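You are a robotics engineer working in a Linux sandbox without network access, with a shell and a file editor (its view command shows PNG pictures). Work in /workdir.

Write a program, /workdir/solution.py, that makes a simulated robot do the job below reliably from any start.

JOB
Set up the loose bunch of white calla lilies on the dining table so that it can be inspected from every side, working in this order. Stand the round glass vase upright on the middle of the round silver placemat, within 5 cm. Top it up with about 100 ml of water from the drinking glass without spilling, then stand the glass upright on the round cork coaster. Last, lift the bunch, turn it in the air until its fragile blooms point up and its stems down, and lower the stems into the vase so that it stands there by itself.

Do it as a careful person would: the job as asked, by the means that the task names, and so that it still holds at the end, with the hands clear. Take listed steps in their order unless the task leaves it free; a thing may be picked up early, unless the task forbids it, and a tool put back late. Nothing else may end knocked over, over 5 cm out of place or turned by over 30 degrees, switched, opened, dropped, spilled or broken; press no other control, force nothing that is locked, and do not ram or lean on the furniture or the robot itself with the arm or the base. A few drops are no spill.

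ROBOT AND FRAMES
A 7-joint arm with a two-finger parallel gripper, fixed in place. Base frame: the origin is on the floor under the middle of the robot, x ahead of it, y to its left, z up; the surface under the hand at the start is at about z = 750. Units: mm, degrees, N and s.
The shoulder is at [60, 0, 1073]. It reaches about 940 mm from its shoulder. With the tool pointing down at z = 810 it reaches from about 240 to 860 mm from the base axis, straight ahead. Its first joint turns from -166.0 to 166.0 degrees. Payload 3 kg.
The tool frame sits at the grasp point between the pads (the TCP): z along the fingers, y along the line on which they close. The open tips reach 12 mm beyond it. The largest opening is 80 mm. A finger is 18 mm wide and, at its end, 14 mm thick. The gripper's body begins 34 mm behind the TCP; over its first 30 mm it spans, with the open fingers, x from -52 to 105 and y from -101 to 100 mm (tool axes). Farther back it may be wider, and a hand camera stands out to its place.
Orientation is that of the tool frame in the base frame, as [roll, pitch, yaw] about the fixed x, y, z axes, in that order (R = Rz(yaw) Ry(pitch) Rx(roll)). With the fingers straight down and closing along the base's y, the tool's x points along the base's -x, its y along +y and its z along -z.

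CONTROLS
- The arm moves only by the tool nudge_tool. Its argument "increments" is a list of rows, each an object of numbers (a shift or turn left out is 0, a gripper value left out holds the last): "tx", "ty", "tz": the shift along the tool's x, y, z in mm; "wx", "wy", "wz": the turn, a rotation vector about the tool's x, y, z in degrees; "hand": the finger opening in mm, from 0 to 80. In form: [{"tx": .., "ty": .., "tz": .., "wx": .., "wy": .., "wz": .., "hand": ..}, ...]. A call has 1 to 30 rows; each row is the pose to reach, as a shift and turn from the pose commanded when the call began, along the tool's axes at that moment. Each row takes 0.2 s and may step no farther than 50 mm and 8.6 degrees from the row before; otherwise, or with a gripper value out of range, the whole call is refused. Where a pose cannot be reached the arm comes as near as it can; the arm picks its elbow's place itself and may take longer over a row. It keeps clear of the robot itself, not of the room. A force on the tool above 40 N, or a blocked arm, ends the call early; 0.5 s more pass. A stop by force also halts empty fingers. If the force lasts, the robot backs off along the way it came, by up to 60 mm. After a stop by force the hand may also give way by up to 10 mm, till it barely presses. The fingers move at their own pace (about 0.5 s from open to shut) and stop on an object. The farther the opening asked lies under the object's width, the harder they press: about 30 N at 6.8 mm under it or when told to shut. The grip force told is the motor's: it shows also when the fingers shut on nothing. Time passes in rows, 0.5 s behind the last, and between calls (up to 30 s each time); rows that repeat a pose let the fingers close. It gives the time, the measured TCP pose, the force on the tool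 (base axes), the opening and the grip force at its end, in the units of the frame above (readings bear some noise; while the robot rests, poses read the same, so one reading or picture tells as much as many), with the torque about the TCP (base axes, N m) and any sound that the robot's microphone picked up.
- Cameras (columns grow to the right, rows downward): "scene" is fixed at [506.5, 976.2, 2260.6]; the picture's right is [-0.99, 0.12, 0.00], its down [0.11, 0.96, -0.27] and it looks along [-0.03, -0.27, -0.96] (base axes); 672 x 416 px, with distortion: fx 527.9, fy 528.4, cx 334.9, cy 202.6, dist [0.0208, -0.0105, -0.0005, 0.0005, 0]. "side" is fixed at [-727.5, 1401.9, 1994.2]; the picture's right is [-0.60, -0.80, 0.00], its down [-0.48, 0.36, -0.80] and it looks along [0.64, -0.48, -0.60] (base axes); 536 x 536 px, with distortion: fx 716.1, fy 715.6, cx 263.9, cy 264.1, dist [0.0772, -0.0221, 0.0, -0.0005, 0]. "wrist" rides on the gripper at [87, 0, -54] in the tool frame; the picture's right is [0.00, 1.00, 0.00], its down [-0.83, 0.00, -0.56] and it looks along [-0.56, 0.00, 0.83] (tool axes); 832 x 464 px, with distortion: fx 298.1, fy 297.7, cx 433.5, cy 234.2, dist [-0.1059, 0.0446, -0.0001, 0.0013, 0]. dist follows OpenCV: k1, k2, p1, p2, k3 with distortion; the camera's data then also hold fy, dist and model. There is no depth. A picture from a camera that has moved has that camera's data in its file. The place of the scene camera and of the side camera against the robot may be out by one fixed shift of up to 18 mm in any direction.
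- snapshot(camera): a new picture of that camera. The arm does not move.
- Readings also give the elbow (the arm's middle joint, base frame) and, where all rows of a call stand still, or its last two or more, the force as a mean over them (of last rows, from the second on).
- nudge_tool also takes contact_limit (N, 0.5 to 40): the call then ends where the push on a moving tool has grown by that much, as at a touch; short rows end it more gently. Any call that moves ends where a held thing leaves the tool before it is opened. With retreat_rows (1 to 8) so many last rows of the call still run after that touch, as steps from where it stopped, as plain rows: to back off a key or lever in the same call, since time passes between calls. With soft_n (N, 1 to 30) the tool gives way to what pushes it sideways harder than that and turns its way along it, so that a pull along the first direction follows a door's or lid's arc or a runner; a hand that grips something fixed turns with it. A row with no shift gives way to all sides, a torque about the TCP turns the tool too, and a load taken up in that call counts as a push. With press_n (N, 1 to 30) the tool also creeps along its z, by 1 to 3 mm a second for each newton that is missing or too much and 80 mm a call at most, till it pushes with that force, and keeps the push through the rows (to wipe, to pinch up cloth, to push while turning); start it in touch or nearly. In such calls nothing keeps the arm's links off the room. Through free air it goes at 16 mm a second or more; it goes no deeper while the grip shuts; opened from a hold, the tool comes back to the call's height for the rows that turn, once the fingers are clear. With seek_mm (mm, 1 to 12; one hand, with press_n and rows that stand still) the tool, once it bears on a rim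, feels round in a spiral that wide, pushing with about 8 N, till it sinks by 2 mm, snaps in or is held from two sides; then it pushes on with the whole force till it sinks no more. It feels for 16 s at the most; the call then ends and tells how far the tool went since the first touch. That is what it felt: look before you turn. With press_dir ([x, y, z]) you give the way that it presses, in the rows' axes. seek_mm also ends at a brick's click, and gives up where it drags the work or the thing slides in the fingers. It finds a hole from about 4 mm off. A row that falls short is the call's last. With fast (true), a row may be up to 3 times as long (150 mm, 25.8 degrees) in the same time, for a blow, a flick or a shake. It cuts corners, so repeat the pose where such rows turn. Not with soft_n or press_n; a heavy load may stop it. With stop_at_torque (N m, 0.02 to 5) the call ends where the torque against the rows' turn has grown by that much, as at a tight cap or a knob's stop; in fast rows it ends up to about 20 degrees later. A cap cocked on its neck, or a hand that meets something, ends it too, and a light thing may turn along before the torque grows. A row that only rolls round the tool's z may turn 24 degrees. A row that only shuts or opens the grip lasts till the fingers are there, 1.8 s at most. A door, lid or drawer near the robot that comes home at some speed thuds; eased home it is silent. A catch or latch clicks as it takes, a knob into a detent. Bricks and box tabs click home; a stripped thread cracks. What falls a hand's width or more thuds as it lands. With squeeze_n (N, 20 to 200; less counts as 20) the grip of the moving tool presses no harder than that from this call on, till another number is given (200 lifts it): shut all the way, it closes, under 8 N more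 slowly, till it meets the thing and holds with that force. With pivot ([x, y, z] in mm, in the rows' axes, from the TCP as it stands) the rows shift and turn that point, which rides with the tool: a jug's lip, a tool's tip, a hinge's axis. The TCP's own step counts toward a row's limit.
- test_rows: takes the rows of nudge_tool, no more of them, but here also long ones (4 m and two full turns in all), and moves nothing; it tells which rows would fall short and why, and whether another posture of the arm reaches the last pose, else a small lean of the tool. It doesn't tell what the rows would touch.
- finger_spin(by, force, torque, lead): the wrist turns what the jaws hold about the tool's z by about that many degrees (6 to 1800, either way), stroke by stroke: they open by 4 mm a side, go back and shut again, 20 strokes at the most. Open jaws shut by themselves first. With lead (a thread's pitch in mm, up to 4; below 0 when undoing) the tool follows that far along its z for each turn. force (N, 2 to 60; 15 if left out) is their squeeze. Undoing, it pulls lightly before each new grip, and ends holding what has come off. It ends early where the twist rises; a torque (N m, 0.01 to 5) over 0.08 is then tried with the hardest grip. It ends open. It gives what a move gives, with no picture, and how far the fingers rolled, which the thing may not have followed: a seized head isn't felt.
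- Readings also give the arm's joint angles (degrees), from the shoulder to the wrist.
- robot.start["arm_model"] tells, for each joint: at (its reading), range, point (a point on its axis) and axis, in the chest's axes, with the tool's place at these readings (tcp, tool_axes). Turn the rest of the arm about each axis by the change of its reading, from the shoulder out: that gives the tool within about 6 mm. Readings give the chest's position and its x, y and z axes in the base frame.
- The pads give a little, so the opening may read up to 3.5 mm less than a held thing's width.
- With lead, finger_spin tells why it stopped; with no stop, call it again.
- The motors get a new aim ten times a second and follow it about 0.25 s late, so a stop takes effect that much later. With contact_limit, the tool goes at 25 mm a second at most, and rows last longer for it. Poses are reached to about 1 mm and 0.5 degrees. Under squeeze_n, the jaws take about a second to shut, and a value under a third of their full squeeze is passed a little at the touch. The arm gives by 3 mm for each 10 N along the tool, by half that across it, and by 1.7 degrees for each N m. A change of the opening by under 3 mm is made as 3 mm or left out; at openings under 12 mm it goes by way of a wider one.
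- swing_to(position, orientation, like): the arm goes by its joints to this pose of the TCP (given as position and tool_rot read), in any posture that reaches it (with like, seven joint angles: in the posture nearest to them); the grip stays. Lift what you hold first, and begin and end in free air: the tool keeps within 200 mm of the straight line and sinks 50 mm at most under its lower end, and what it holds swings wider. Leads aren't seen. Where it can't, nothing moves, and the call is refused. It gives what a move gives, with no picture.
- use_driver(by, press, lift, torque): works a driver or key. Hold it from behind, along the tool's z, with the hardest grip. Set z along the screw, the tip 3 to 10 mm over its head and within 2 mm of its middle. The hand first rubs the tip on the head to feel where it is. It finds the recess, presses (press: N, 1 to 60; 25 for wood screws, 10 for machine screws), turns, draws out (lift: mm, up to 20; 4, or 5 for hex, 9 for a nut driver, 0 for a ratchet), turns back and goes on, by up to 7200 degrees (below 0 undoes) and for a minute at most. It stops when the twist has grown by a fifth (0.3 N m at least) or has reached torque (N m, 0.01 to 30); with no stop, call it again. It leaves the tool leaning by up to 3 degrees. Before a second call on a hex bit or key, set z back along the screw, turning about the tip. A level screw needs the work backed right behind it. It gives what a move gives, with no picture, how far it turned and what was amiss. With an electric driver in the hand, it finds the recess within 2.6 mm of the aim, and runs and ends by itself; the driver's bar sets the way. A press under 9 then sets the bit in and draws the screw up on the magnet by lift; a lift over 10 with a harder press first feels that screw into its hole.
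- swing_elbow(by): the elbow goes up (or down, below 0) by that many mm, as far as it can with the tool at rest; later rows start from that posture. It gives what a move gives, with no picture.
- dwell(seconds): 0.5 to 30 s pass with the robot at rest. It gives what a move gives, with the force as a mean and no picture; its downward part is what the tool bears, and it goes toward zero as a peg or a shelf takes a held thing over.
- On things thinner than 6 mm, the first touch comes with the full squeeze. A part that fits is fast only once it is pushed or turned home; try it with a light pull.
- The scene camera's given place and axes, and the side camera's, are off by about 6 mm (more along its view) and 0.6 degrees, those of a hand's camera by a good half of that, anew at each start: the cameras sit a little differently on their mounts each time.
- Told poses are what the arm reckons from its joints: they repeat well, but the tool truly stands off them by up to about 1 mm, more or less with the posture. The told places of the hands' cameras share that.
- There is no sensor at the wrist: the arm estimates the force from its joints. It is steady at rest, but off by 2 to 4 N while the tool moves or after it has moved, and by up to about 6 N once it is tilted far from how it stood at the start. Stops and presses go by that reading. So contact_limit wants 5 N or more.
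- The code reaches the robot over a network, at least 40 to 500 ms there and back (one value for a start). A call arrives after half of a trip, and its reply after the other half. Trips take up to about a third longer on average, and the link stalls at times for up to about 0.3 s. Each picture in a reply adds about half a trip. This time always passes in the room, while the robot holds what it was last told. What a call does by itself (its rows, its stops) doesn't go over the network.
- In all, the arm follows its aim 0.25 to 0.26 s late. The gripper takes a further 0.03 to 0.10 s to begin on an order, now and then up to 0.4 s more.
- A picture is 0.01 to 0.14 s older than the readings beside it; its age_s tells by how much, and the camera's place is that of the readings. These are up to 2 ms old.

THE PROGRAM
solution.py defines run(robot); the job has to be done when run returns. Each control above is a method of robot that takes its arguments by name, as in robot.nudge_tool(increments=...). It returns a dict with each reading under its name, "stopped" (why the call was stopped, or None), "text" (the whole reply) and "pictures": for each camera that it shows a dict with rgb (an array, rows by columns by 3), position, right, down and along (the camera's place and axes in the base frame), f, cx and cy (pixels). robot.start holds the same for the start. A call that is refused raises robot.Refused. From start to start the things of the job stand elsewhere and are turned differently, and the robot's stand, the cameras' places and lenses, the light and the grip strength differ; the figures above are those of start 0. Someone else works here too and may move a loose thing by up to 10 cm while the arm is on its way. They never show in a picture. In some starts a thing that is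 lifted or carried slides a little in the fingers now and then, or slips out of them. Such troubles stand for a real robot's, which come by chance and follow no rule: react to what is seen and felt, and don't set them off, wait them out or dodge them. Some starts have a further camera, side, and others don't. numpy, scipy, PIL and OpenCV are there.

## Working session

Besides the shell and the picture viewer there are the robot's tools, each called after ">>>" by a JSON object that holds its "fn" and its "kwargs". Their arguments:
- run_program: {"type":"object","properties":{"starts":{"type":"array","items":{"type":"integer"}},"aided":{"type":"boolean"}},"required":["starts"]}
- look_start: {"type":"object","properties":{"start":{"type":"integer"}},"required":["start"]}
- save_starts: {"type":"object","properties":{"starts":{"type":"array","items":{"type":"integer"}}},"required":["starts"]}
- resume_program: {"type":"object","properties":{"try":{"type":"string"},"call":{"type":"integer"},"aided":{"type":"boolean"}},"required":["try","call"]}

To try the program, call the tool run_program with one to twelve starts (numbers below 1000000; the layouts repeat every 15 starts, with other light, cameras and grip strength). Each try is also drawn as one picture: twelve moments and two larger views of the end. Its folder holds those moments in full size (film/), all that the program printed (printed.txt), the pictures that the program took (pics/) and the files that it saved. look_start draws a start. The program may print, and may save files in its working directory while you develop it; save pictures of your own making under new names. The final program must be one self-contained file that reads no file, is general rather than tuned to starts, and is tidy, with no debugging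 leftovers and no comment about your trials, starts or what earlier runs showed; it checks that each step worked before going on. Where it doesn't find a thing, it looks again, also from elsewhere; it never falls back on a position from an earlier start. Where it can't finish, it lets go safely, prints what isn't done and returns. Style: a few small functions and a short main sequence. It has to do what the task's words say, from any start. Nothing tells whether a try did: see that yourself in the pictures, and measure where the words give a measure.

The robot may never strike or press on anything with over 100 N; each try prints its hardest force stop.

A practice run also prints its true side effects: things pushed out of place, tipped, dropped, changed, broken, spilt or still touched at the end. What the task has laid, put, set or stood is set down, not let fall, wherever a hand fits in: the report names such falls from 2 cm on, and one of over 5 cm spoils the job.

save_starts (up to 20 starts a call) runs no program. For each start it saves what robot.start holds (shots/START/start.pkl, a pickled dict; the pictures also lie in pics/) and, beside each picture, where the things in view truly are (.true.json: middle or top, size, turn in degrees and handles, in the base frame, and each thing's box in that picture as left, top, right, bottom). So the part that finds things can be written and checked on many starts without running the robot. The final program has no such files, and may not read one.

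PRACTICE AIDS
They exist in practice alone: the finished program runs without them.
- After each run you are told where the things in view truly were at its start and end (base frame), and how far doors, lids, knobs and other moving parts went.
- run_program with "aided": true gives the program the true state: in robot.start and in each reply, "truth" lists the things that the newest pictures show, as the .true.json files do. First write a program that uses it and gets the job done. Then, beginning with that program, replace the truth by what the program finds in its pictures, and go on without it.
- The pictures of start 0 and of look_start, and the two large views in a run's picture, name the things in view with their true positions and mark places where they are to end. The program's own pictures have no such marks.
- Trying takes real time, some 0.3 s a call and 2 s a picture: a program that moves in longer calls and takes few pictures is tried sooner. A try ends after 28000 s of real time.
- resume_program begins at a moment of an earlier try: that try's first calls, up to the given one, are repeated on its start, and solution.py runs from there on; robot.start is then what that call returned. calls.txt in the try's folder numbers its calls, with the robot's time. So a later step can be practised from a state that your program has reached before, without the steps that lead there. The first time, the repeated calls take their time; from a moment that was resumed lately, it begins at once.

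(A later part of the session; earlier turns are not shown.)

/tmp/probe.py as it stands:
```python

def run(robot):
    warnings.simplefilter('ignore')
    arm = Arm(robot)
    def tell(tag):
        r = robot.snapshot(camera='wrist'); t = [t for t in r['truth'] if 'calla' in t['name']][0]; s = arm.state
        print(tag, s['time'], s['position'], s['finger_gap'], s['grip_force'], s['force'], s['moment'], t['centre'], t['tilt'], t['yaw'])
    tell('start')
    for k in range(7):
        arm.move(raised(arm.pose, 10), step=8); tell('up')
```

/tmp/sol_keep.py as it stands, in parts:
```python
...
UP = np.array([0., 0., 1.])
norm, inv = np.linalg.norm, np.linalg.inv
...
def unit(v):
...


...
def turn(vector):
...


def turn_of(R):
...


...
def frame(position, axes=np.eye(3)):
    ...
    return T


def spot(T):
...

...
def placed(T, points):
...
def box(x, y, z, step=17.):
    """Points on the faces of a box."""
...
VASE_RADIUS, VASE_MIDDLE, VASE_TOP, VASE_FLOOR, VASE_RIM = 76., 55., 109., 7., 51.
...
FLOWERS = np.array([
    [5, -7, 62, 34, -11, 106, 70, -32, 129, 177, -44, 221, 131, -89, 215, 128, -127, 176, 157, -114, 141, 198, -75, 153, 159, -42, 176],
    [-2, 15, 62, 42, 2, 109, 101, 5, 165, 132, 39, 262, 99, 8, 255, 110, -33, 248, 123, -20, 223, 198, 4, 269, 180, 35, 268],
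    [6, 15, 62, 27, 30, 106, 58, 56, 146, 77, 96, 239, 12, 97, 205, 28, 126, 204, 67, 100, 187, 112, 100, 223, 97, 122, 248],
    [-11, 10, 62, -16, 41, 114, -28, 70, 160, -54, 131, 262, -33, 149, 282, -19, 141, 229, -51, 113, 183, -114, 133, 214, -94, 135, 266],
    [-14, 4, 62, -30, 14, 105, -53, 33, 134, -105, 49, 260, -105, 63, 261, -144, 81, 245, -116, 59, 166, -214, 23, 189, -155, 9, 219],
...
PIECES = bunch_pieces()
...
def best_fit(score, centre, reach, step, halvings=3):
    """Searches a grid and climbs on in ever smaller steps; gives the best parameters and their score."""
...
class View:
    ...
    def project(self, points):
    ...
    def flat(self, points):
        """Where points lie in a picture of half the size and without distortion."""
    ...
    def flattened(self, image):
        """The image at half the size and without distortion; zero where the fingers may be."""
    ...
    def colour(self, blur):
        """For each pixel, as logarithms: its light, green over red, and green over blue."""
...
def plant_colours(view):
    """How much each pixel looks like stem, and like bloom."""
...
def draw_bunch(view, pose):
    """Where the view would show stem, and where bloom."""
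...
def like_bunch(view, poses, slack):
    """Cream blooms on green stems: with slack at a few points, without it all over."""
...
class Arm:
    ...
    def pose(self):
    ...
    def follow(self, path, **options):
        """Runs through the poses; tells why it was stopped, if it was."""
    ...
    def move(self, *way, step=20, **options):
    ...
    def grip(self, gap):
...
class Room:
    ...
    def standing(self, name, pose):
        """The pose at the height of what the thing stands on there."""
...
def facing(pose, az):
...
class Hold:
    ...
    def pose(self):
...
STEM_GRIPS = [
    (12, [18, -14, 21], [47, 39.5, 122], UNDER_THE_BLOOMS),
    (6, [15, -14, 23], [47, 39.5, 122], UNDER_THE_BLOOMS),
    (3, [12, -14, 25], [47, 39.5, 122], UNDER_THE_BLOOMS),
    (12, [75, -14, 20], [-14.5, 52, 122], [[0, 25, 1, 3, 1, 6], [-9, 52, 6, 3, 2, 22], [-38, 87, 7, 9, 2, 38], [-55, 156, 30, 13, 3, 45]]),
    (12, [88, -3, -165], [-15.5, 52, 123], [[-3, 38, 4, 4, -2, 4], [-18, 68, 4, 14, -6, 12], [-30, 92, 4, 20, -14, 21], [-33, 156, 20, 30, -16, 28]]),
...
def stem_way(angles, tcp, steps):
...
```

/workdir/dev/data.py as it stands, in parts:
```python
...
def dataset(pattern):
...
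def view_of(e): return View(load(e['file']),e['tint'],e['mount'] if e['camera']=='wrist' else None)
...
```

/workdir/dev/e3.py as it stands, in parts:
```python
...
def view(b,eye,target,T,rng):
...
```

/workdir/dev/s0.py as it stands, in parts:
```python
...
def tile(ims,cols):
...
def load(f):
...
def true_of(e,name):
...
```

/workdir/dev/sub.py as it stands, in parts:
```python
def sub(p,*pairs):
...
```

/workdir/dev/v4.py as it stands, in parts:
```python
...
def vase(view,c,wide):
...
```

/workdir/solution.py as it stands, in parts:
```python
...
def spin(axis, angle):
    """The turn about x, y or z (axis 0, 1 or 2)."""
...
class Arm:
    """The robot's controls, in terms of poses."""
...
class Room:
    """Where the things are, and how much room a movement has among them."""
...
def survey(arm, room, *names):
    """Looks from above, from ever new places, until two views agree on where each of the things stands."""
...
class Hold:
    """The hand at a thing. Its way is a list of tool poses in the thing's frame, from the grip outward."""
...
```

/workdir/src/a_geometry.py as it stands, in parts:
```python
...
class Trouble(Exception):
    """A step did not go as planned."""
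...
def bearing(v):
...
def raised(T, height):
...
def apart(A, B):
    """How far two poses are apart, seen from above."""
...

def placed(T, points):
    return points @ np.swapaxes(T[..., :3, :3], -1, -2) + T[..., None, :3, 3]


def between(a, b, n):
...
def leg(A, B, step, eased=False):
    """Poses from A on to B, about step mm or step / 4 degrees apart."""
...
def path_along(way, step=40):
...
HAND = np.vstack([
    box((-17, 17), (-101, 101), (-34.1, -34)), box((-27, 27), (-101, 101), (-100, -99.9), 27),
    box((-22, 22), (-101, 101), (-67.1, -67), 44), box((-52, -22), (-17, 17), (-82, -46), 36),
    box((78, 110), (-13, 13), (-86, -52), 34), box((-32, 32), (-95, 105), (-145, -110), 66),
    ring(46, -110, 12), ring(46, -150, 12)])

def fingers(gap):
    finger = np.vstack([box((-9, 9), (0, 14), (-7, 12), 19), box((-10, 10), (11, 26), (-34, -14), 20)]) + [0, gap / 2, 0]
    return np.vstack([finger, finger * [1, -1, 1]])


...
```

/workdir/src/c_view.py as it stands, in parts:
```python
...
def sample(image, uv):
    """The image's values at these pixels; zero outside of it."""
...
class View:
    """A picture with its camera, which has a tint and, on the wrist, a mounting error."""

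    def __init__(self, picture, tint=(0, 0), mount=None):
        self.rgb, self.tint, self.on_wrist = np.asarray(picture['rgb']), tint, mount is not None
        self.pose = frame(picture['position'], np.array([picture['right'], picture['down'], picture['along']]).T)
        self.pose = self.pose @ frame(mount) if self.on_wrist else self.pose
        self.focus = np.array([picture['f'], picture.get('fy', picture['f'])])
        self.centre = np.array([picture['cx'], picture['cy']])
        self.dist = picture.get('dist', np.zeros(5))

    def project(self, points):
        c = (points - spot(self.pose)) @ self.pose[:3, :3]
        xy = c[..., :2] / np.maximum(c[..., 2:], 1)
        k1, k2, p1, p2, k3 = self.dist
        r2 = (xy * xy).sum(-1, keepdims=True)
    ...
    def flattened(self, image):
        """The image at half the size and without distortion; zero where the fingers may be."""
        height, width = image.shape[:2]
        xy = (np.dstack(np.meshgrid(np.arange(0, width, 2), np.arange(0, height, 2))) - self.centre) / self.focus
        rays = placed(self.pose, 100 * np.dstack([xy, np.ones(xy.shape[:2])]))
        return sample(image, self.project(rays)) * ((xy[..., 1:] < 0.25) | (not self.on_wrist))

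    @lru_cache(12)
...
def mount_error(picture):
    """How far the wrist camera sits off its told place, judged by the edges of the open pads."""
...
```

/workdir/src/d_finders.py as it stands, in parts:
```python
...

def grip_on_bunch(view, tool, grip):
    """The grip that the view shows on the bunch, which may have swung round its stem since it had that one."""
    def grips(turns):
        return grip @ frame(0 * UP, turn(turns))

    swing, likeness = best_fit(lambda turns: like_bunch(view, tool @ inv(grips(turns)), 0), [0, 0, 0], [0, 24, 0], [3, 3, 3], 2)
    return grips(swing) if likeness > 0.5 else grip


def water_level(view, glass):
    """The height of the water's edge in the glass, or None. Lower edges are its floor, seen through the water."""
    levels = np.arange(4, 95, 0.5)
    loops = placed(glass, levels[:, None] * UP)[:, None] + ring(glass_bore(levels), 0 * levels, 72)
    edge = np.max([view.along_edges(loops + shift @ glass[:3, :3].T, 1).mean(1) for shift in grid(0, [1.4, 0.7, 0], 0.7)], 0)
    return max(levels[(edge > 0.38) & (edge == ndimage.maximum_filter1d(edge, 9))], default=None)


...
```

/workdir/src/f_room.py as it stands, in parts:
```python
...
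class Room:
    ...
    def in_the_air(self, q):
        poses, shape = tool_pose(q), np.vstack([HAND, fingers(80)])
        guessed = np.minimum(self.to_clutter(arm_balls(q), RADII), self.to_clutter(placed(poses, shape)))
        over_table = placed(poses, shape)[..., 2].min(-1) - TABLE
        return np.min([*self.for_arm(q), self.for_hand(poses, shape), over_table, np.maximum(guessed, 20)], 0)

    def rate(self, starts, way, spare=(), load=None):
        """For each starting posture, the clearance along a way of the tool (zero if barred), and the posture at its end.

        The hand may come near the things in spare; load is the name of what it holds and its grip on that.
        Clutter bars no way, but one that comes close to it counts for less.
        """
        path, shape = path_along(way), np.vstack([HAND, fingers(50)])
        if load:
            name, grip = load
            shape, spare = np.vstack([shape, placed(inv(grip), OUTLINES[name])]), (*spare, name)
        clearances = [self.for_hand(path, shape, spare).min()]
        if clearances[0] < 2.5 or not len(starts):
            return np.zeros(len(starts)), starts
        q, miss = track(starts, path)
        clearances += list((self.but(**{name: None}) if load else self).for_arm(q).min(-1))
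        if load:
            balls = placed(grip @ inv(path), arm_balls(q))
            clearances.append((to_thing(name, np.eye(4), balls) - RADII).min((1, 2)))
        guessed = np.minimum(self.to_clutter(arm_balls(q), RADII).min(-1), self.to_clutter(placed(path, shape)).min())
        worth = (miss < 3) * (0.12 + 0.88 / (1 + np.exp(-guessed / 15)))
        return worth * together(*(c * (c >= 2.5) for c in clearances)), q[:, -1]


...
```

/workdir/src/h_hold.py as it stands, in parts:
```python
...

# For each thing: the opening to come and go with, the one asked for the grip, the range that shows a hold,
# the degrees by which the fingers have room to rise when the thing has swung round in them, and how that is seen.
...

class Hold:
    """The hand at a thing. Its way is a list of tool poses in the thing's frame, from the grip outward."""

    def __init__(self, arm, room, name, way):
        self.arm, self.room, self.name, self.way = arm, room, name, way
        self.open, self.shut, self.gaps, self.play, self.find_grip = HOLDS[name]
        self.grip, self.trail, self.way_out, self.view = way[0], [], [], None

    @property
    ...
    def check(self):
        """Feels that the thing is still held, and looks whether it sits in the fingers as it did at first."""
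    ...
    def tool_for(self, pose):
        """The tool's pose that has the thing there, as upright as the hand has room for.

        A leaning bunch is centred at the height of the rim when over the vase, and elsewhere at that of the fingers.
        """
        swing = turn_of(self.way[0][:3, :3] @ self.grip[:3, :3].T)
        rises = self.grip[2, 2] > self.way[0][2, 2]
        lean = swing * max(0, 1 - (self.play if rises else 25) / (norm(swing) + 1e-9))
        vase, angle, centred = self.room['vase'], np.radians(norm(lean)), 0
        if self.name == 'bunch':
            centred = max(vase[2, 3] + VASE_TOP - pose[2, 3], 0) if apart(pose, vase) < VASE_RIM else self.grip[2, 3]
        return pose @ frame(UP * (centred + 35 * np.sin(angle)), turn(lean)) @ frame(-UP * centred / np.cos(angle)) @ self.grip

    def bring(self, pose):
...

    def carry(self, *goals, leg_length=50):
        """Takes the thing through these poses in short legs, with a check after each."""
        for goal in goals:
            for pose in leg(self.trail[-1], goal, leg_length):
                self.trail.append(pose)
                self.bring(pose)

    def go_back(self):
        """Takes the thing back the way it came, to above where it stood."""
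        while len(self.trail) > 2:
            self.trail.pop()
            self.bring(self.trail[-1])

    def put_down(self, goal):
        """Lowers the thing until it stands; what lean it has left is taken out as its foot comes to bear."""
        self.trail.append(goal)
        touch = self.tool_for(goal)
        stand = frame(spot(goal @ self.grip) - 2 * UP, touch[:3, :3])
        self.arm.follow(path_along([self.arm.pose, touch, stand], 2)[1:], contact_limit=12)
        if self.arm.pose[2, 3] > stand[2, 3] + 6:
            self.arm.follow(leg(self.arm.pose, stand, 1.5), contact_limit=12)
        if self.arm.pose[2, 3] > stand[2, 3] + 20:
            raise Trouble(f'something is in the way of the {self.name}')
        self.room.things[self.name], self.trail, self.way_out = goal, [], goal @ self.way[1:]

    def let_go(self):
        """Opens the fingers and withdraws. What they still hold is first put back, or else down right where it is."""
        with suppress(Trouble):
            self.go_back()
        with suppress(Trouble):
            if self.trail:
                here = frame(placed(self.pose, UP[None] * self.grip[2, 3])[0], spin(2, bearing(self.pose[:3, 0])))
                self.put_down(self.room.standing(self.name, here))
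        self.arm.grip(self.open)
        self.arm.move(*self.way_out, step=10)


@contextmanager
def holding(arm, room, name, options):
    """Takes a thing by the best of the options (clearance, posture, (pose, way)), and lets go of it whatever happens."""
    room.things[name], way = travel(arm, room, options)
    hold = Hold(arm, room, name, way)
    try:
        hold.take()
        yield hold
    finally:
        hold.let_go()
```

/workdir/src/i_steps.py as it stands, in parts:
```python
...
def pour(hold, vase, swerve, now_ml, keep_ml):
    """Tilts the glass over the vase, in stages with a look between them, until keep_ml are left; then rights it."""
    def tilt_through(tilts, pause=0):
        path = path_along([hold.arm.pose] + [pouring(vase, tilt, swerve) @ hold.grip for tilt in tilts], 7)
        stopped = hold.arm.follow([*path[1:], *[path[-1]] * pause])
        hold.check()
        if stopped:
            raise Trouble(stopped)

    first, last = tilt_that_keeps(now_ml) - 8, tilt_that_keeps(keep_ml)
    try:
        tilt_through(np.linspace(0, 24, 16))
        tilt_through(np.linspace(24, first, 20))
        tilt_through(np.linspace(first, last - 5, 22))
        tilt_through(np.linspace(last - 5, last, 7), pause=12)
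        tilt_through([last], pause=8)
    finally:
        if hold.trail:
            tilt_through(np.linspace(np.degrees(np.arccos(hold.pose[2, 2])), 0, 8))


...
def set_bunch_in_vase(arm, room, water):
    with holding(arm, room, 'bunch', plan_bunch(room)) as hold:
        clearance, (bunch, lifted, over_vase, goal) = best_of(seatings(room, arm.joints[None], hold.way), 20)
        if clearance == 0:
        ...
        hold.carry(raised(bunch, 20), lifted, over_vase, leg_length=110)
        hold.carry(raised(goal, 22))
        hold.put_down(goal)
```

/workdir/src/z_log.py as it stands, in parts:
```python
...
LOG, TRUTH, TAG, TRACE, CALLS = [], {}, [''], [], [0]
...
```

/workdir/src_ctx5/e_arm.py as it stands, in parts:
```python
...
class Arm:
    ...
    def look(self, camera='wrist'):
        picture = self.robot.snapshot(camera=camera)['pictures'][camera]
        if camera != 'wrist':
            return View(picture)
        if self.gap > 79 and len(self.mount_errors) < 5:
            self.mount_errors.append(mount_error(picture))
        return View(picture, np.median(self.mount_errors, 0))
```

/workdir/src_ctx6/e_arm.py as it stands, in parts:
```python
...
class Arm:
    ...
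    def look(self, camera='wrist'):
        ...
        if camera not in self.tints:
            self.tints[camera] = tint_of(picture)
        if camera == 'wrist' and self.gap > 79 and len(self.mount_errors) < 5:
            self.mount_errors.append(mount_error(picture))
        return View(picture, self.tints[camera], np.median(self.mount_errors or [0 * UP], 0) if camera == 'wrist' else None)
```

```bash
cd /workdir; export OMP_NUM_THREADS=1 OPENBLAS_NUM_THREADS=1; cat > dev/n2.py <<'E'
exec(open('/workdir/dev/data.py').read())
def show(v,pose):
    im=v.rgb.copy()
    for piece in placed(pose,PIECES[40:]):
        uv=v.project(piece)
        if uv.min()>-5000: cv2.polylines(im,[cv2.convexHull(np.int32(uv))],True,(255,0,255),1)
    return cv2.resize(im[...,::-1],None,fx=.75,fy=.75,interpolation=cv2.INTER_AREA)
L=dataset('036_start27'); G0=stem_way(*STEM_GRIPS[3][1:])[0]
stem=unit(FLOWERS[3,2]-FLOWERS[3,1]); ims=[]; g=G0
for k in range(83,94):
    e=L[k]; v=view_of(e); tool=e['tool']; T=e['truth']['bunch']
    def grips(p): return frame(p[:,3:4]*stem)@g@frame(0*UP,turn(p[:,:3]))
    p,s=best_fit(lambda p: like_bunch(v,tool@inv(grips(p)),0),[0,0,0,0],[0,15,0,10],[3,3,3,3],2)
    g=grips(p[None])[0]; pose=tool@inv(g)
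    print(k+1,e['gap'],spot(g).round(),turn_of((inv(g)@G0)[:3,:3]).round(),'%.2f'%s,'tilt %.0f'%np.degrees(np.arccos(pose[2,2])),T['tilt'],(placed(pose,np.array([[-13,1,153]]))[0]-T['centre']).round(), T['centre'],T['yaw'], spot(tool).round())
    if k in (83,87,88,89,91,93): ims.append(show(v,pose))
cv2.imwrite('/workdir/pics/tile.png',tile(ims,2))
E
python3 dev/n2.py
```

```text
84 8.8 [-14.  50. 120.] [ 1. -1. -1.] 0.96 tilt 1 0 [-2.  5.  2.] [410.0, 249.0, 903.0] 0.0 [407. 304. 872.]
85 8.8 [-14.  50. 120.] [ 1. -1. -1.] 0.95 tilt 0 1 [-2.  6.  2.] [409.0, 250.0, 924.0] -1.0 [407. 305. 892.]
86 8.8 [-14.  51. 121.] [ 1. -1. -1.] 0.94 tilt 1 1 [-2.  5.  2.] [409.0, 250.0, 982.0] -1.0 [407. 305. 951.]
87 8.8 [-14.  51. 121.] [ 1. -2. -1.] 0.95 tilt 0 1 [-1.  5.  0.] [408.0, 250.0, 1041.0] -1.0 [ 407.  305. 1009.]
88 8.8 [-14.  52. 122.] [ 1.  1. -1.] 0.94 tilt 2 1 [-3.  4.  1.] [493.0, 293.0, 1041.0] 19.0 [ 473.  344. 1009.]
89 8.8 [-15.  52. 123.] [ -4.   7. -10.] 0.92 tilt 8 1 [-8.  1.  3.] [580.0, 338.0, 1040.0] 40.0 [ 542.  379. 1011.]
90 8.8 [-15.  52. 123.] [-4.  6. -9.] 0.90 tilt 1 9 [-7. -3.  2.] [669.0, 386.0, 1039.0] 68.0 [ 618.  409. 1011.]
91 8.8 [-15.  54. 126.] [-5.  5. -8.] 0.83 tilt 1 7 [-3. -6. -3.] [754.0, 435.0, 1039.0] 87.0 [ 698.  438. 1010.]
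92 8.8 [-15.  54. 125.] [-5.  5. -8.] 0.84 tilt 5 1 [-4. -6. -1.] [754.0, 436.0, 1005.0] 86.0 [698. 438. 975.]
93 8.8 [-15.  54. 124.] [-4.  5. -8.] 0.85 tilt 4 3 [-4. -5. -0.] [753.0, 435.0, 970.0] 86.0 [698. 438. 940.]
94 8.8 [-15.  52. 123.] [ 2.  6. -7.] 0.83 tilt 1 8 [-6.  1.  4.] [756.0, 434.0, 930.0] 86.0 [698. 438. 903.]
```

View /workdir/pics/tile.png

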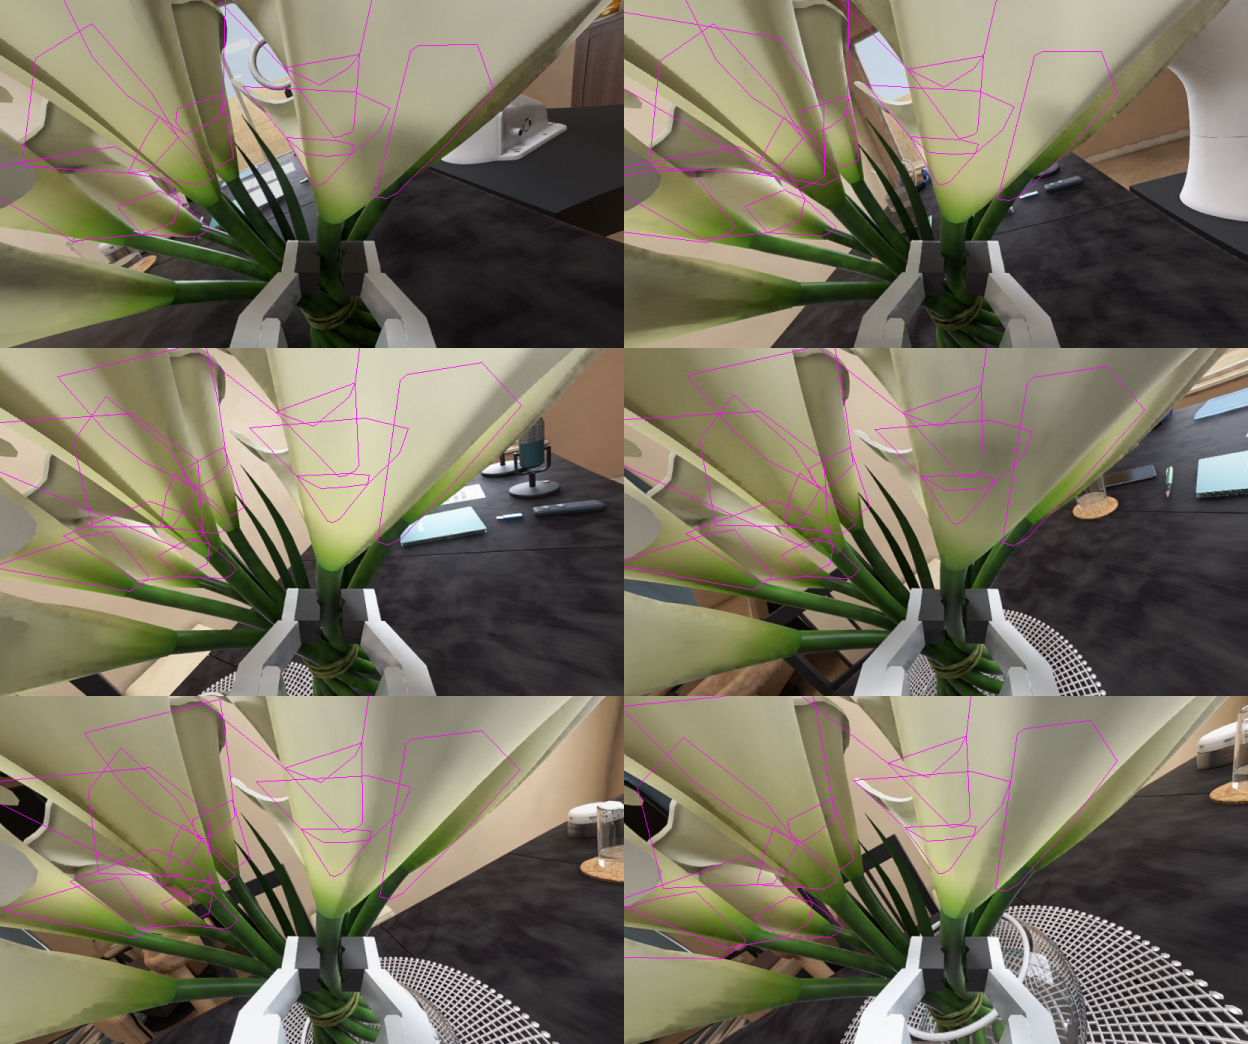

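```bash
cd /workdir; export OMP_NUM_THREADS=1 OPENBLAS_NUM_THREADS=1; cat > dev/n3.py <<'E'
exec(open('/workdir/dev/data.py').read())
L=dataset('036_start27'); ims=[]
for k in (83,88,90,93):
    v=view_of(L[k]); c=plant_colours(v); col=v.colour(1.2)
    ims+= [cv2.resize(v.rgb[...,::-1],None,fx=.5,fy=.5), np.uint8(np.clip(128+40*c[...,0],0,255)), np.uint8(np.clip(128+120*c[...,1],0,255))]
    print(v.tint, 'bloom',col[150,460].round(2),col[100,560].round(2),col[330,60].round(2),'wall',col[190,700].round(2),col[200,340].round(2),col[160,760].round(2))
cv2.imwrite('/workdir/pics/tile.png',tile(ims,3))
E
python3 dev/n3.py
```

```text
[-0.02982732 -0.00564095] bloom [5.12 0.01 0.2 ] [5.16 0.   0.14] [ 5.21 -0.06  0.13] wall [ 4.97  0.01 -0.01] [ 5.14 -0.11  0.23] [ 3.91 -0.05  0.03]
[-0.02982732 -0.00564095] bloom [5.35 0.02 0.19] [5.33 0.01 0.14] [ 5.22 -0.08  0.15] wall [ 5.13  0.05 -0.06] [ 5.35 -0.05  0.12] [ 4.32 -0.05 -0.02]
[-0.02982732 -0.00564095] bloom [5.19 0.02 0.19] [4.92 0.   0.15] [ 4.35  0.16 -0.05] wall [ 5.15 -0.08  0.15] [ 5.09 -0.09  0.16] [ 4.19 -0.11  0.08]
[-0.02982732 -0.00564095] bloom [5.2  0.02 0.19] [4.92 0.01 0.15] [4.39 0.09 0.01] wall [ 4.08 -0.08  0.02] [ 4.05 -0.06  0.05] [ 4.34 -0.04  0.02]
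```

View /workdir/pics/tile.png

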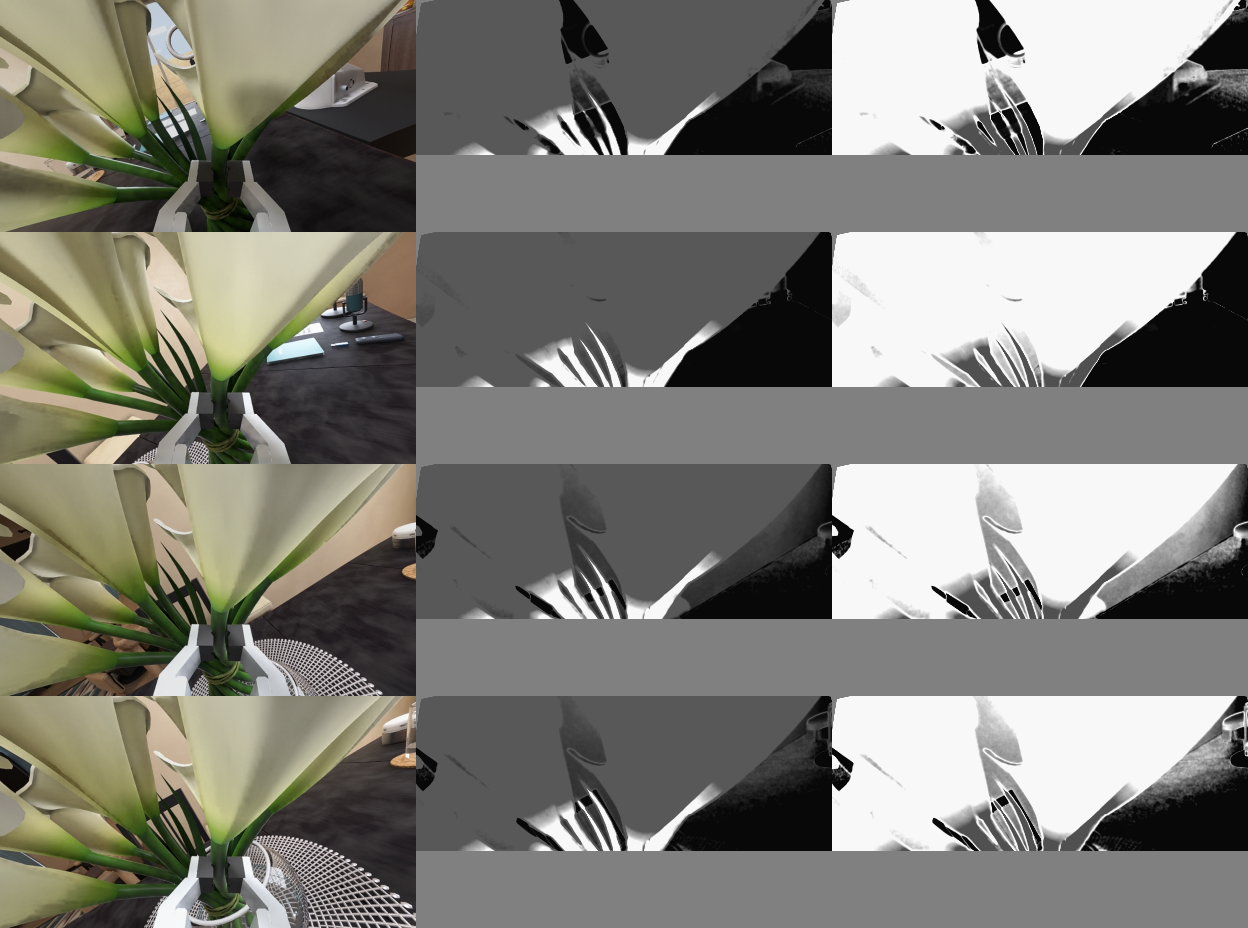

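```bash
cd /workdir; export OMP_NUM_THREADS=1 OPENBLAS_NUM_THREADS=1; cat > dev/n4.py <<'E'
exec(open('/workdir/dev/data.py').read())
def holds():
    out=[]
    for f in sorted(glob.glob('/workdir/runs/03[2569]_*/log.pkl')+glob.glob('/workdir/runs/04*/log.pkl')):
        run=f.split('/')[3]; L=dataset(run); seq=[]
        for k,e in enumerate(L):
            e['k']=k+1
            if e['tag']=='bunch' and e['camera']=='wrist' and 7<e['gap']<16 and 'bunch' in e['truth']: seq.append(e)
            elif seq:
                if len(seq)>1: out.append(seq)
                seq=[]
    return out
WAYS=[stem_way(*g[1:])[0] for g in STEM_GRIPS]
def first_grip(e):
    g=inv(true_of(e,'bunch'))@e['tool']
    return min(WAYS,key=lambda w: norm(turn_of(w[:3,:3].T@g[:3,:3])))
def finger_mask(view,tool,gap):
    m=np.ones((232,416),np.uint8)
    for s in (1,-1):
        for P in (box((-10,10),(0,15),(-8,13)),np.vstack([box((-10,10),(0,15),(-8,-7)),box((-13,13),(9,29),(-40,-22))])):
            P=(P+[0,gap/2,0])*[1,s,1]
            cv2.fillConvexPoly(m,cv2.convexHull(np.int32(8*view.flat(placed(tool,P)))),0,shift=3)
    return m
def colours(view,tool,gap,thr=0.09,full=False,ws=2,soft=0.04):
    _,over_red,over_blue=np.moveaxis(view.colour(1.2),-1,0)
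    plant=np.clip(np.minimum(over_red+thr,over_blue-0.04)/soft,-1,1)
    green=np.clip(np.minimum(over_red-0.22,over_blue-0.25)/0.08,-1,1)
    im=np.dstack([plant+ws*green,np.minimum(plant,0.3-0.7*green)])
    if not full: return view.flattened(im)
    view.on_wrist=False; c=view.flattened(im)*finger_mask(view,tool,gap)[...,None]; view.on_wrist=True
    return c
def fit(view,tool,g,c,slide):
    stem=unit(FLOWERS[2,2]-FLOWERS[2,1]) if g[0,3]>15 else unit(FLOWERS[3,2]-FLOWERS[3,1])
    def grips(p): return frame(p[:,3:4]*stem)@g@frame(0*UP,turn(p[:,:3])) if slide else g@frame(0*UP,turn(p))
    def sc(p): return np.array([np.vdot(c,draw_bunch(view,P)) for P in tool@inv(grips(p))])
    n=4 if slide else 3
    p,s=best_fit(sc,[0]*n,[0,24,0,0][:n],[3]*n,2)
    return grips(p[None])[0]
if __name__=='__main__':
    H=holds(); print(len(H),sum(map(len,H)))
    for var in sys.argv[1:]:
        kw=eval('dict(%s)'%var); slide=kw.pop('slide',0); E=[]; W=[]; t=time.time()
        for seq in H:
            g=first_grip(seq[0]); errs=[]
            for e in seq:
                v=view_of(e); g=fit(v,e['tool'],g,colours(v,e['tool'],e['gap'],**kw),slide); pose=e['tool']@inv(g); T=e['truth']['bunch']
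                errs.append(np.r_[norm(placed(pose,np.array([[-13,1,153]]))[0]-T['centre']),abs(np.degrees(np.arccos(min(1,pose[2,2])))-T['tilt'])])
            E+=errs; W.append('%s:%.0f/%.0f'%(seq[0]['run'][1:3]+'_'+seq[0]['run'][9:],*np.max(errs,0)))
        E=np.array(E); print(var,'mean',E.mean(0).round(2),'p95',np.percentile(E,95,0).round(1),'max',E.max(0).round(1),'%.0fs'%(time.time()-t)); print('   ',' '.join(W))
E
(python3 dev/n4.py "thr=.09" "thr=.05" "thr=.05,full=1" > /tmp/a.txt; ) & sleep 100; python3 dev/n4.py "thr=.09,full=1" "thr=.05,full=1,slide=1" > /tmp/b.txt; wait; cat /tmp/a.txt /tmp/b.txt
```

```text
17 179
thr=.09 mean [2.64 1.05] p95 [5.5 2.7] max [9.7 7.9] 18s
    32_16:4/2 32_20:4/2 32_29:2/2 35_11:3/2 35_15:3/1 35_17:3/2 35_18:4/1 35_19:2/1 35_21:3/2 35_3:6/4 35_9:2/1 36_18:1/1 36_22:7/3 36_23:5/2 36_25:5/2 36_27:10/8 36_42:7/7
thr=.05 mean [2.32 0.85] p95 [4.4 2.5] max [7.4 6.6] 16s
    32_16:4/2 32_20:4/1 32_29:2/2 35_11:2/2 35_15:3/1 35_17:2/1 35_18:2/1 35_19:1/1 35_21:2/2 35_3:5/3 35_9:3/1 36_18:1/1 36_22:7/2 36_23:5/1 36_25:5/2 36_27:5/2 36_42:7/7
thr=.05,full=1 mean [2.25 0.67] p95 [4.8 1.6] max [5.6 4.2] 17s
    32_16:3/2 32_20:3/1 32_29:2/1 35_11:2/2 35_15:4/1 35_17:2/1 35_18:3/1 35_19:2/1 35_21:3/2 35_3:3/2 35_9:2/1 36_18:3/2 36_22:4/4 36_23:5/1 36_25:5/2 36_27:6/1 36_42:4/1
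17 179
thr=.09,full=1 mean [2.29 0.72] p95 [5.  1.7] max [6.3 4.2] 16s
    32_16:3/1 32_20:3/1 32_29:2/1 35_11:2/2 35_15:4/1 35_17:2/1 35_18:2/1 35_19:2/1 35_21:3/2 35_3:2/2 35_9:2/1 36_18:3/2 36_22:4/4 36_23:5/1 36_25:5/2 36_27:6/2 36_42:4/1
thr=.05,full=1,slide=1 mean [4.33 0.76] p95 [7.6 1.7] max [9.9 2.1] 32s
    32_16:4/2 32_20:10/1 32_29:7/2 35_11:7/2 35_15:8/1 35_17:6/1 35_18:4/1 35_19:5/1 35_21:7/1 35_3:6/2 35_9:3/1 36_18:4/2 36_22:7/1 36_23:6/1 36_25:7/2 36_27:9/1 36_42:4/2
```

```bash
cd /workdir; cp -r src src_ctx7; cat dev/sub.py; python3 - <<'E'
exec(open('/workdir/dev/sub.py').read())
sub('a_geometry.py',
("""def fingers(gap):
    finger = np.vstack([box((-9, 9), (0, 14), (-7, 12), 19), box((-10, 10), (11, 26), (-34, -14), 20)]) + [0, gap / 2, 0]
    return np.vstack([finger, finger * [1, -1, 1]])
""","""def fingers(gap):
    finger = np.vstack([box((-9, 9), (0, 14), (-7, 12), 19), box((-10, 10), (11, 26), (-34, -14), 20)]) + [0, gap / 2, 0]
    return np.array([finger, finger * [1, -1, 1]])
"""))
sub('f_room.py',("np.vstack([HAND, fingers(80)])","np.vstack([HAND, *fingers(80)])"),("np.vstack([HAND, fingers(50)])","np.vstack([HAND, *fingers(50)])"))
sub('c_view.py',
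('''    """A picture with its camera, which has a tint and, on the wrist, a mounting error."""

    def __init__(self, picture, tint=(0, 0), mount=None):
        self.rgb, self.tint, self.on_wrist = np.asarray(picture['rgb']), tint, mount is not None
        self.pose = frame(picture['position'], np.array([picture['right'], picture['down'], picture['along']]).T)
        self.pose = self.pose @ frame(mount) if self.on_wrist else self.pose
''','''    """A picture with its camera, which has a tint and a mounting error, and with the shapes that block its sight."""

    def __init__(self, picture, tint=(0, 0), mount=(0, 0, 0), blinds=()):
        self.rgb, self.tint, self.blinds = np.asarray(picture['rgb']), tint, blinds
        self.pose = frame(picture['position'], np.array([picture['right'], picture['down'], picture['along']]).T) @ frame(mount)
'''),
('''zero where the fingers may be."""''','''zero where the sight is blocked."""'''),
('''        rays = placed(self.pose, 100 * np.dstack([xy, np.ones(xy.shape[:2])]))
        return sample(image, self.project(rays)) * ((xy[..., 1:] < 0.25) | (not self.on_wrist))
''','''        flat = sample(image, self.project(placed(self.pose, 100 * np.dstack([xy, np.ones(xy.shape[:2])]))))
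        for corners in self.blinds:
            cv2.fillConvexPoly(flat, cv2.convexHull(np.int32(self.flat(corners))), 0)
        return flat
'''))
sub('e_arm.py',
("""        if camera == 'wrist' and self.gap > 79 and len(self.mount_errors) < 5:
            self.mount_errors.append(mount_error(picture))
        return View(picture, self.tints[camera], np.median(self.mount_errors or [0 * UP], 0) if camera == 'wrist' else None)
""","""        if camera != 'wrist':
            return View(picture, self.tints[camera])
        if self.gap > 79 and len(self.mount_errors) < 5:
            self.mount_errors.append(mount_error(picture))
        return View(picture, self.tints[camera], np.median(self.mount_errors or [0 * UP], 0), placed(self.pose, fingers(self.gap)))
"""))
sub('d_finders.py',
(("def grip_on_bunch","def water_level"),'''def grip_on_bunch(view, tool, grip):
    """The grip that the view shows on the bunch, which may have swung round the held stem or slid along it since it had that one."""
    bend, top = FLOWERS[norm(FLOWERS[:, 1:3].mean(1) - spot(grip), axis=1).argmin(), 1:3]

    def grips(changes):
        return frame(np.maximum(changes[:, 3:], 0) * unit(top - bend)) @ grip @ frame(0 * UP, turn(changes[:, :3]))

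    def score(changes):
        return like_bunch(view, tool @ inv(grips(changes)), 0) - 0.002 * np.abs(changes[:, 3])

    change, likeness = best_fit(score, [0, 16, 0, 12], [0, 40, 0, 12], [4, 4, 4, 4], 2)
    return grips(change[None])[0] if likeness > 0.5 else grip


def water_level'''))
E
sed -i "s/^def view_of(e): .*/def view_of(e): return View(load(e['file']),e['tint'],e['mount'],placed(e['tool'],fingers(e['gap']))) if e['camera']=='wrist' else View(load(e['file']),e['tint'])/" dev/data.py
grep -n "def water_level" -B3 -A2 src/d_finders.py; export OMP_NUM_THREADS=1 OPENBLAS_NUM_THREADS=1
cat > dev/n5.py <<'E'
exec(open('/workdir/dev/n4.py').read().rsplit("if __name__",1)[0])
H=holds(); E=[]; W=[]; t=time.time()
for seq in H:
    g0=g=first_grip(seq[0]); errs=[]
    for e in seq:
        v=view_of(e); g=grip_on_bunch(v,e['tool'],g); pose=e['tool']@inv(g); T=e['truth']['bunch']
        errs.append(np.r_[norm(placed(pose,np.array([[-13,1,153]]))[0]-T['centre']),abs(np.degrees(np.arccos(min(1,pose[2,2])))-T['tilt']),norm(spot(g)-spot(g0))])
    E+=errs; W.append('%s:%.0f/%.0f/%.0f'%(seq[0]['run'][1:3]+'_'+seq[0]['run'][9:],*np.max(errs,0)))
E=np.array(E); print('mean',E.mean(0).round(2),'p95',np.percentile(E,95,0).round(1),'max',E.max(0).round(1),'%.0fs'%(time.time()-t)); print('   ',' '.join(W))
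L=dataset('036_start22'); e0=L[91]; G0=WAYS[0]
for run,f,p,gap,c in (('037','272',[340.4, 784.4, 963.5],13.4,[299,821,908]),):
    tool=frame(p,Rotation.from_euler('xyz',[-51.7, -62.2, -19.2],degrees=True).as_matrix())
    v=View(load(f'/workdir/runs/{run}_start22/pics/{f}_wrist.png'),e0['tint'],e0['mount'],placed(tool,fingers(gap)))
    for g in (G0,grip_on_bunch(view_of(L[92]),L[92]['tool'],G0)):
      for _ in range(2):
        g=grip_on_bunch(v,tool,g); pose=tool@inv(g); print(spot(g).round(),np.degrees(np.arccos(pose[2,2])).round(),(placed(pose,np.array([[-13,1,153]]))[0]-c).round(),like_bunch(v,pose[None],0))
E
python3 dev/n5.py
```

```text
def sub(p,*pairs):
    p='/workdir/src/'+p; s=open(p).read()
    for a,b in pairs:
        if isinstance(a,tuple):
            i=s.index(a[0]); j=s.index(a[1],i) if a[1] else len(s); s=s[:i]+b+s[j:]
        else:
            assert s.count(a)==1,(p,s.count(a),a); s=s.replace(a,b)
    open(p,'w').write(s)
137-    return grips(change[None])[0] if likeness > 0.5 else grip
138-
139-
140:def water_leveldef water_level(view, glass):
141-    """The height of the water's edge in the glass, or None. Lower edges are its floor, seen through the water."""
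142-    levels = np.arange(4, 95, 0.5)Traceback (most recent call last):
  File "/workdir/dev/n5.py", line 1, in <module>
    exec(open('/workdir/dev/n4.py').read().rsplit("if __name__",1)[0])
    ~~~~^^^^^^^^^^^^^^^^^^^^^^^^^^^^^^^^^^^^^^^^^^^^^^^^^^^^^^^^^^^^^^
  File "<string>", line 1, in <module>
  File "<string>", line 1, in <module>
  File "<string>", line 2, in <module>
  File "<string>", line 140
    def water_leveldef water_level(view, glass):
                       ^^^^^^^^^^^
SyntaxError: expected '('
```

```bash
cd /workdir; sed -i 's/def water_leveldef water_level/def water_level/' src/d_finders.py; export OMP_NUM_THREADS=1 OPENBLAS_NUM_THREADS=1; python3 dev/n5.py
```

```text
mean [2.35 0.74 0.28] p95 [5.3 1.7 1. ] max [ 7.4  2.4 11. ] 35s
    32_16:3/2/1 32_20:3/1/0 32_29:2/1/0 35_11:2/2/0 35_15:4/1/0 35_17:2/1/0 35_18:3/1/0 35_19:2/1/0 35_21:3/2/0 35_3:2/2/0 35_9:1/1/1 36_18:3/2/0 36_22:7/2/11 36_23:6/2/1 36_25:5/2/0 36_27:7/2/0 36_42:4/2/3
[ 61.  51. 140.] 47.0 [-10.  13.  -1.] [0.85089497]
[ 61.  51. 140.] 47.0 [-10.  13.  -1.] [0.85089497]
[ 61.  51. 140.] 47.0 [-11.  11.  -1.] [0.85748002]
[ 62.  52. 141.] 46.0 [-11.  12.  -1.] [0.85657248]
```

```bash
cd /workdir; python3 - <<'E'
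exec(open('/workdir/dev/sub.py').read())
sub('a_geometry.py',
("def placed(T, points):","""def lean_of(T):
    return np.degrees(np.arccos(min(T[2, 2], 1)))


def placed(T, points):"""))
sub('h_hold.py',
(("# For each thing: the opening","class Hold"),'''# For each thing: the opening to come and go with, the one asked for the grip, the range that shows a hold, how far it
# may slide, the degrees by which the fingers have room to rise when it has swung round in them, and how that is seen.
HOLDS = {'vase': (45, 80, (66, 76), 1, 0, None), 'glass': (80, 0, (61, 73), 18, 9, grip_on_glass),
         'bunch': (26, 0, (7, 22), 7, 4, grip_on_bunch)}


'''),
("self.open, self.shut, self.gaps, self.play, self.find_grip","self.open, self.shut, self.gaps, self.slack, self.play, self.find_grip"),
("""        if self.name == 'bunch':
            centred = max(vase[2, 3] + VASE_TOP - pose[2, 3], 0) if apart(pose, vase) < VASE_RIM else self.grip[2, 3]
""","""        if self.name == 'bunch':
            height = pose[2, 3] - vase[2, 3]
            centred = max(VASE_TOP - height if apart(pose, vase) < VASE_RIM else min(height - 20, self.grip[2, 3]), 0)
"""),
("""        A leaning bunch is centred at the height of the rim when over the vase, and elsewhere at that of the fingers.
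""","""        A leaning bunch is centred at the rim when over the vase, at its foot when near the table, and else at the fingers.
"""),
(("    def carry(","    def go_back"),'''    def carry(self, *goals, leg_length=50):
        """Takes the thing through these poses in short legs, as long as it sits well in the fingers."""
        for goal in goals:
            for pose in leg(self.trail[-1], goal, leg_length):
                self.trail.append(pose)
                self.bring(pose)
                if norm(spot(self.grip) - spot(self.way[0])) > self.slack or lean_of(self.tool_for(pose) @ inv(self.grip)) > 14:
                    raise Trouble(f'the {self.name} has slipped in the fingers')

'''),
(("    def put_down(","@contextmanager"),'''    def put_down(self, goal):
        """Lowers the thing until it stands."""
        for pose in leg(raised(goal, self.pose[2, 3] - goal[2, 3]), goal, 36)[:-1]:
            self.trail.append(pose)
            self.bring(pose)
        self.trail.append(goal)
        above = self.tool_for(goal)
        down = raised(above, goal[2, 3] - (above @ inv(self.grip))[2, 3] - 2)
        self.arm.follow(path_along([self.arm.pose, above, down], 2)[1:], contact_limit=12)
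        if self.arm.pose[2, 3] > above[2, 3] + 4:
            self.arm.follow(leg(self.arm.pose, down, 1.5), contact_limit=12)
        if self.arm.pose[2, 3] > above[2, 3] + 18:
            raise Trouble(f'something is in the way of the {self.name}')
        if apart(goal, self.room['vase']) > VASE_RIM and lean_of(self.pose) > 5:
            goal = self.stand_up()
        self.room.things[self.name], self.trail, self.way_out = goal, [], goal @ self.way[1:]

    def stand_up(self):
        """Presses the foot of a leaning thing on the table and draws its top over it; gives the pose that it stands in."""
        for _ in range(12):
            tool, pose = self.arm.pose, self.pose
            if lean_of(pose) < 4:
                break
            axis = unit(np.cross(pose[:3, 2], UP))
            edge = spot(pose) + 25 * np.cross(pose[:3, 2], axis)
            arc = edge + turn(between(0 * axis, min(lean_of(pose), 12) * axis, 16)) @ (spot(tool) - edge)
            self.arm.follow(frame(arc, tool[:3, :3]), press_n=8, press_dir=(-tool[2, :3]).tolist())
            self.check()
        return self.room.standing(self.name, facing(self.pose, bearing(self.pose[:3, 0])))

    def let_go(self):
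        """Opens the fingers and withdraws. What they still hold is first put back, or else down right where it is."""
        with suppress(Trouble):
            self.go_back()
        with suppress(Trouble):
            if self.trail:
                self.put_down(self.room.standing(self.name, facing(self.pose, bearing(self.pose[:3, 0]))))
        self.arm.grip(self.open)
        self.arm.move(*self.way_out, step=10)


'''))
sub('i_steps.py',
("""        hold.carry(raised(goal, 22))
""",""),
("np.degrees(np.arccos(hold.pose[2, 2]))","lean_of(hold.pose)"))
E
cat src/h_hold.py | sed -n 40,75p
```

```text
            raise Trouble(f'the {self.name} is not in the fingers')
        if self.find_grip:
            self.view = self.arm.look()
            self.grip = self.find_grip(self.view, self.arm.pose, self.grip)

    def tool_for(self, pose):
        """The tool's pose that has the thing there, as upright as the hand has room for.

        A leaning bunch is centred at the rim when over the vase, at its foot when near the table, and else at the fingers.
        """
        swing = turn_of(self.way[0][:3, :3] @ self.grip[:3, :3].T)
        rises = self.grip[2, 2] > self.way[0][2, 2]
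        lean = swing * max(0, 1 - (self.play if rises else 25) / (norm(swing) + 1e-9))
        vase, angle, centred = self.room['vase'], np.radians(norm(lean)), 0
        if self.name == 'bunch':
            height = pose[2, 3] - vase[2, 3]
            centred = max(VASE_TOP - height if apart(pose, vase) < VASE_RIM else min(height - 20, self.grip[2, 3]), 0)
        return pose @ frame(UP * (centred + 35 * np.sin(angle)), turn(lean)) @ frame(-UP * centred / np.cos(angle)) @ self.grip

    def bring(self, pose):
        goal = self.tool_for(pose)
        going_down = {'contact_limit': 15} if goal[2, 3] < self.arm.pose[2, 3] - 12 else {}
        self.arm.move(goal, step=8, **going_down)
        self.check()

    def carry(self, *goals, leg_length=50):
        """Takes the thing through these poses in short legs, as long as it sits well in the fingers."""
        for goal in goals:
            for pose in leg(self.trail[-1], goal, leg_length):
                self.trail.append(pose)
                self.bring(pose)
                if norm(spot(self.grip) - spot(self.way[0])) > self.slack or lean_of(self.tool_for(pose) @ inv(self.grip)) > 14:
                    raise Trouble(f'the {self.name} has slipped in the fingers')

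    def go_back(self):
        """Takes the thing back the way it came, to above where it stood."""
```

```bash
cd /workdir; export OMP_NUM_THREADS=1 OPENBLAS_NUM_THREADS=1; python3 - <<'E'
exec(open('/workdir/dev/data.py').read())
L=dataset('036_start22'); e=L[91]
open('/tmp/probe.py','w').write(f'''

def _run(robot):
    warnings.simplefilter('ignore')
    arm = Arm(robot); arm.tints['wrist'] = np.array({e['tint'].tolist()}); arm.mount_errors = [np.array({e['mount'].tolist()})] * 5
    things = dict(mat=frame([516, 484, 750.]), coaster=frame([30, 477, 750.]), vase=frame([511, 450, 752.]), glass=frame([27, 478, 756.]), bunch=frame([299, 842, 750.], spin(2, -90)) @ frame([13, -1, 0]))
    room = Room(np.array([.3, 1, 0]), things); TAG[0] = 'bunch'
    hold = Hold(arm, room, 'bunch', stem_way(*STEM_GRIPS[0][1:]))
    hold.trail = [room['bunch'], raised(room['bunch'], 20), raised(room['bunch'], 78)]
    hold.check()
    hold.let_go()
    survey(arm, room, 'bunch')
    print('\\n'.join(t for t in TRACE if 'locate' not in t and 'refine' not in t))
''')
E
cat src/[a-y]_*.py src/z_log.py /tmp/probe.py > solution.py
```

```text
(no output)
```

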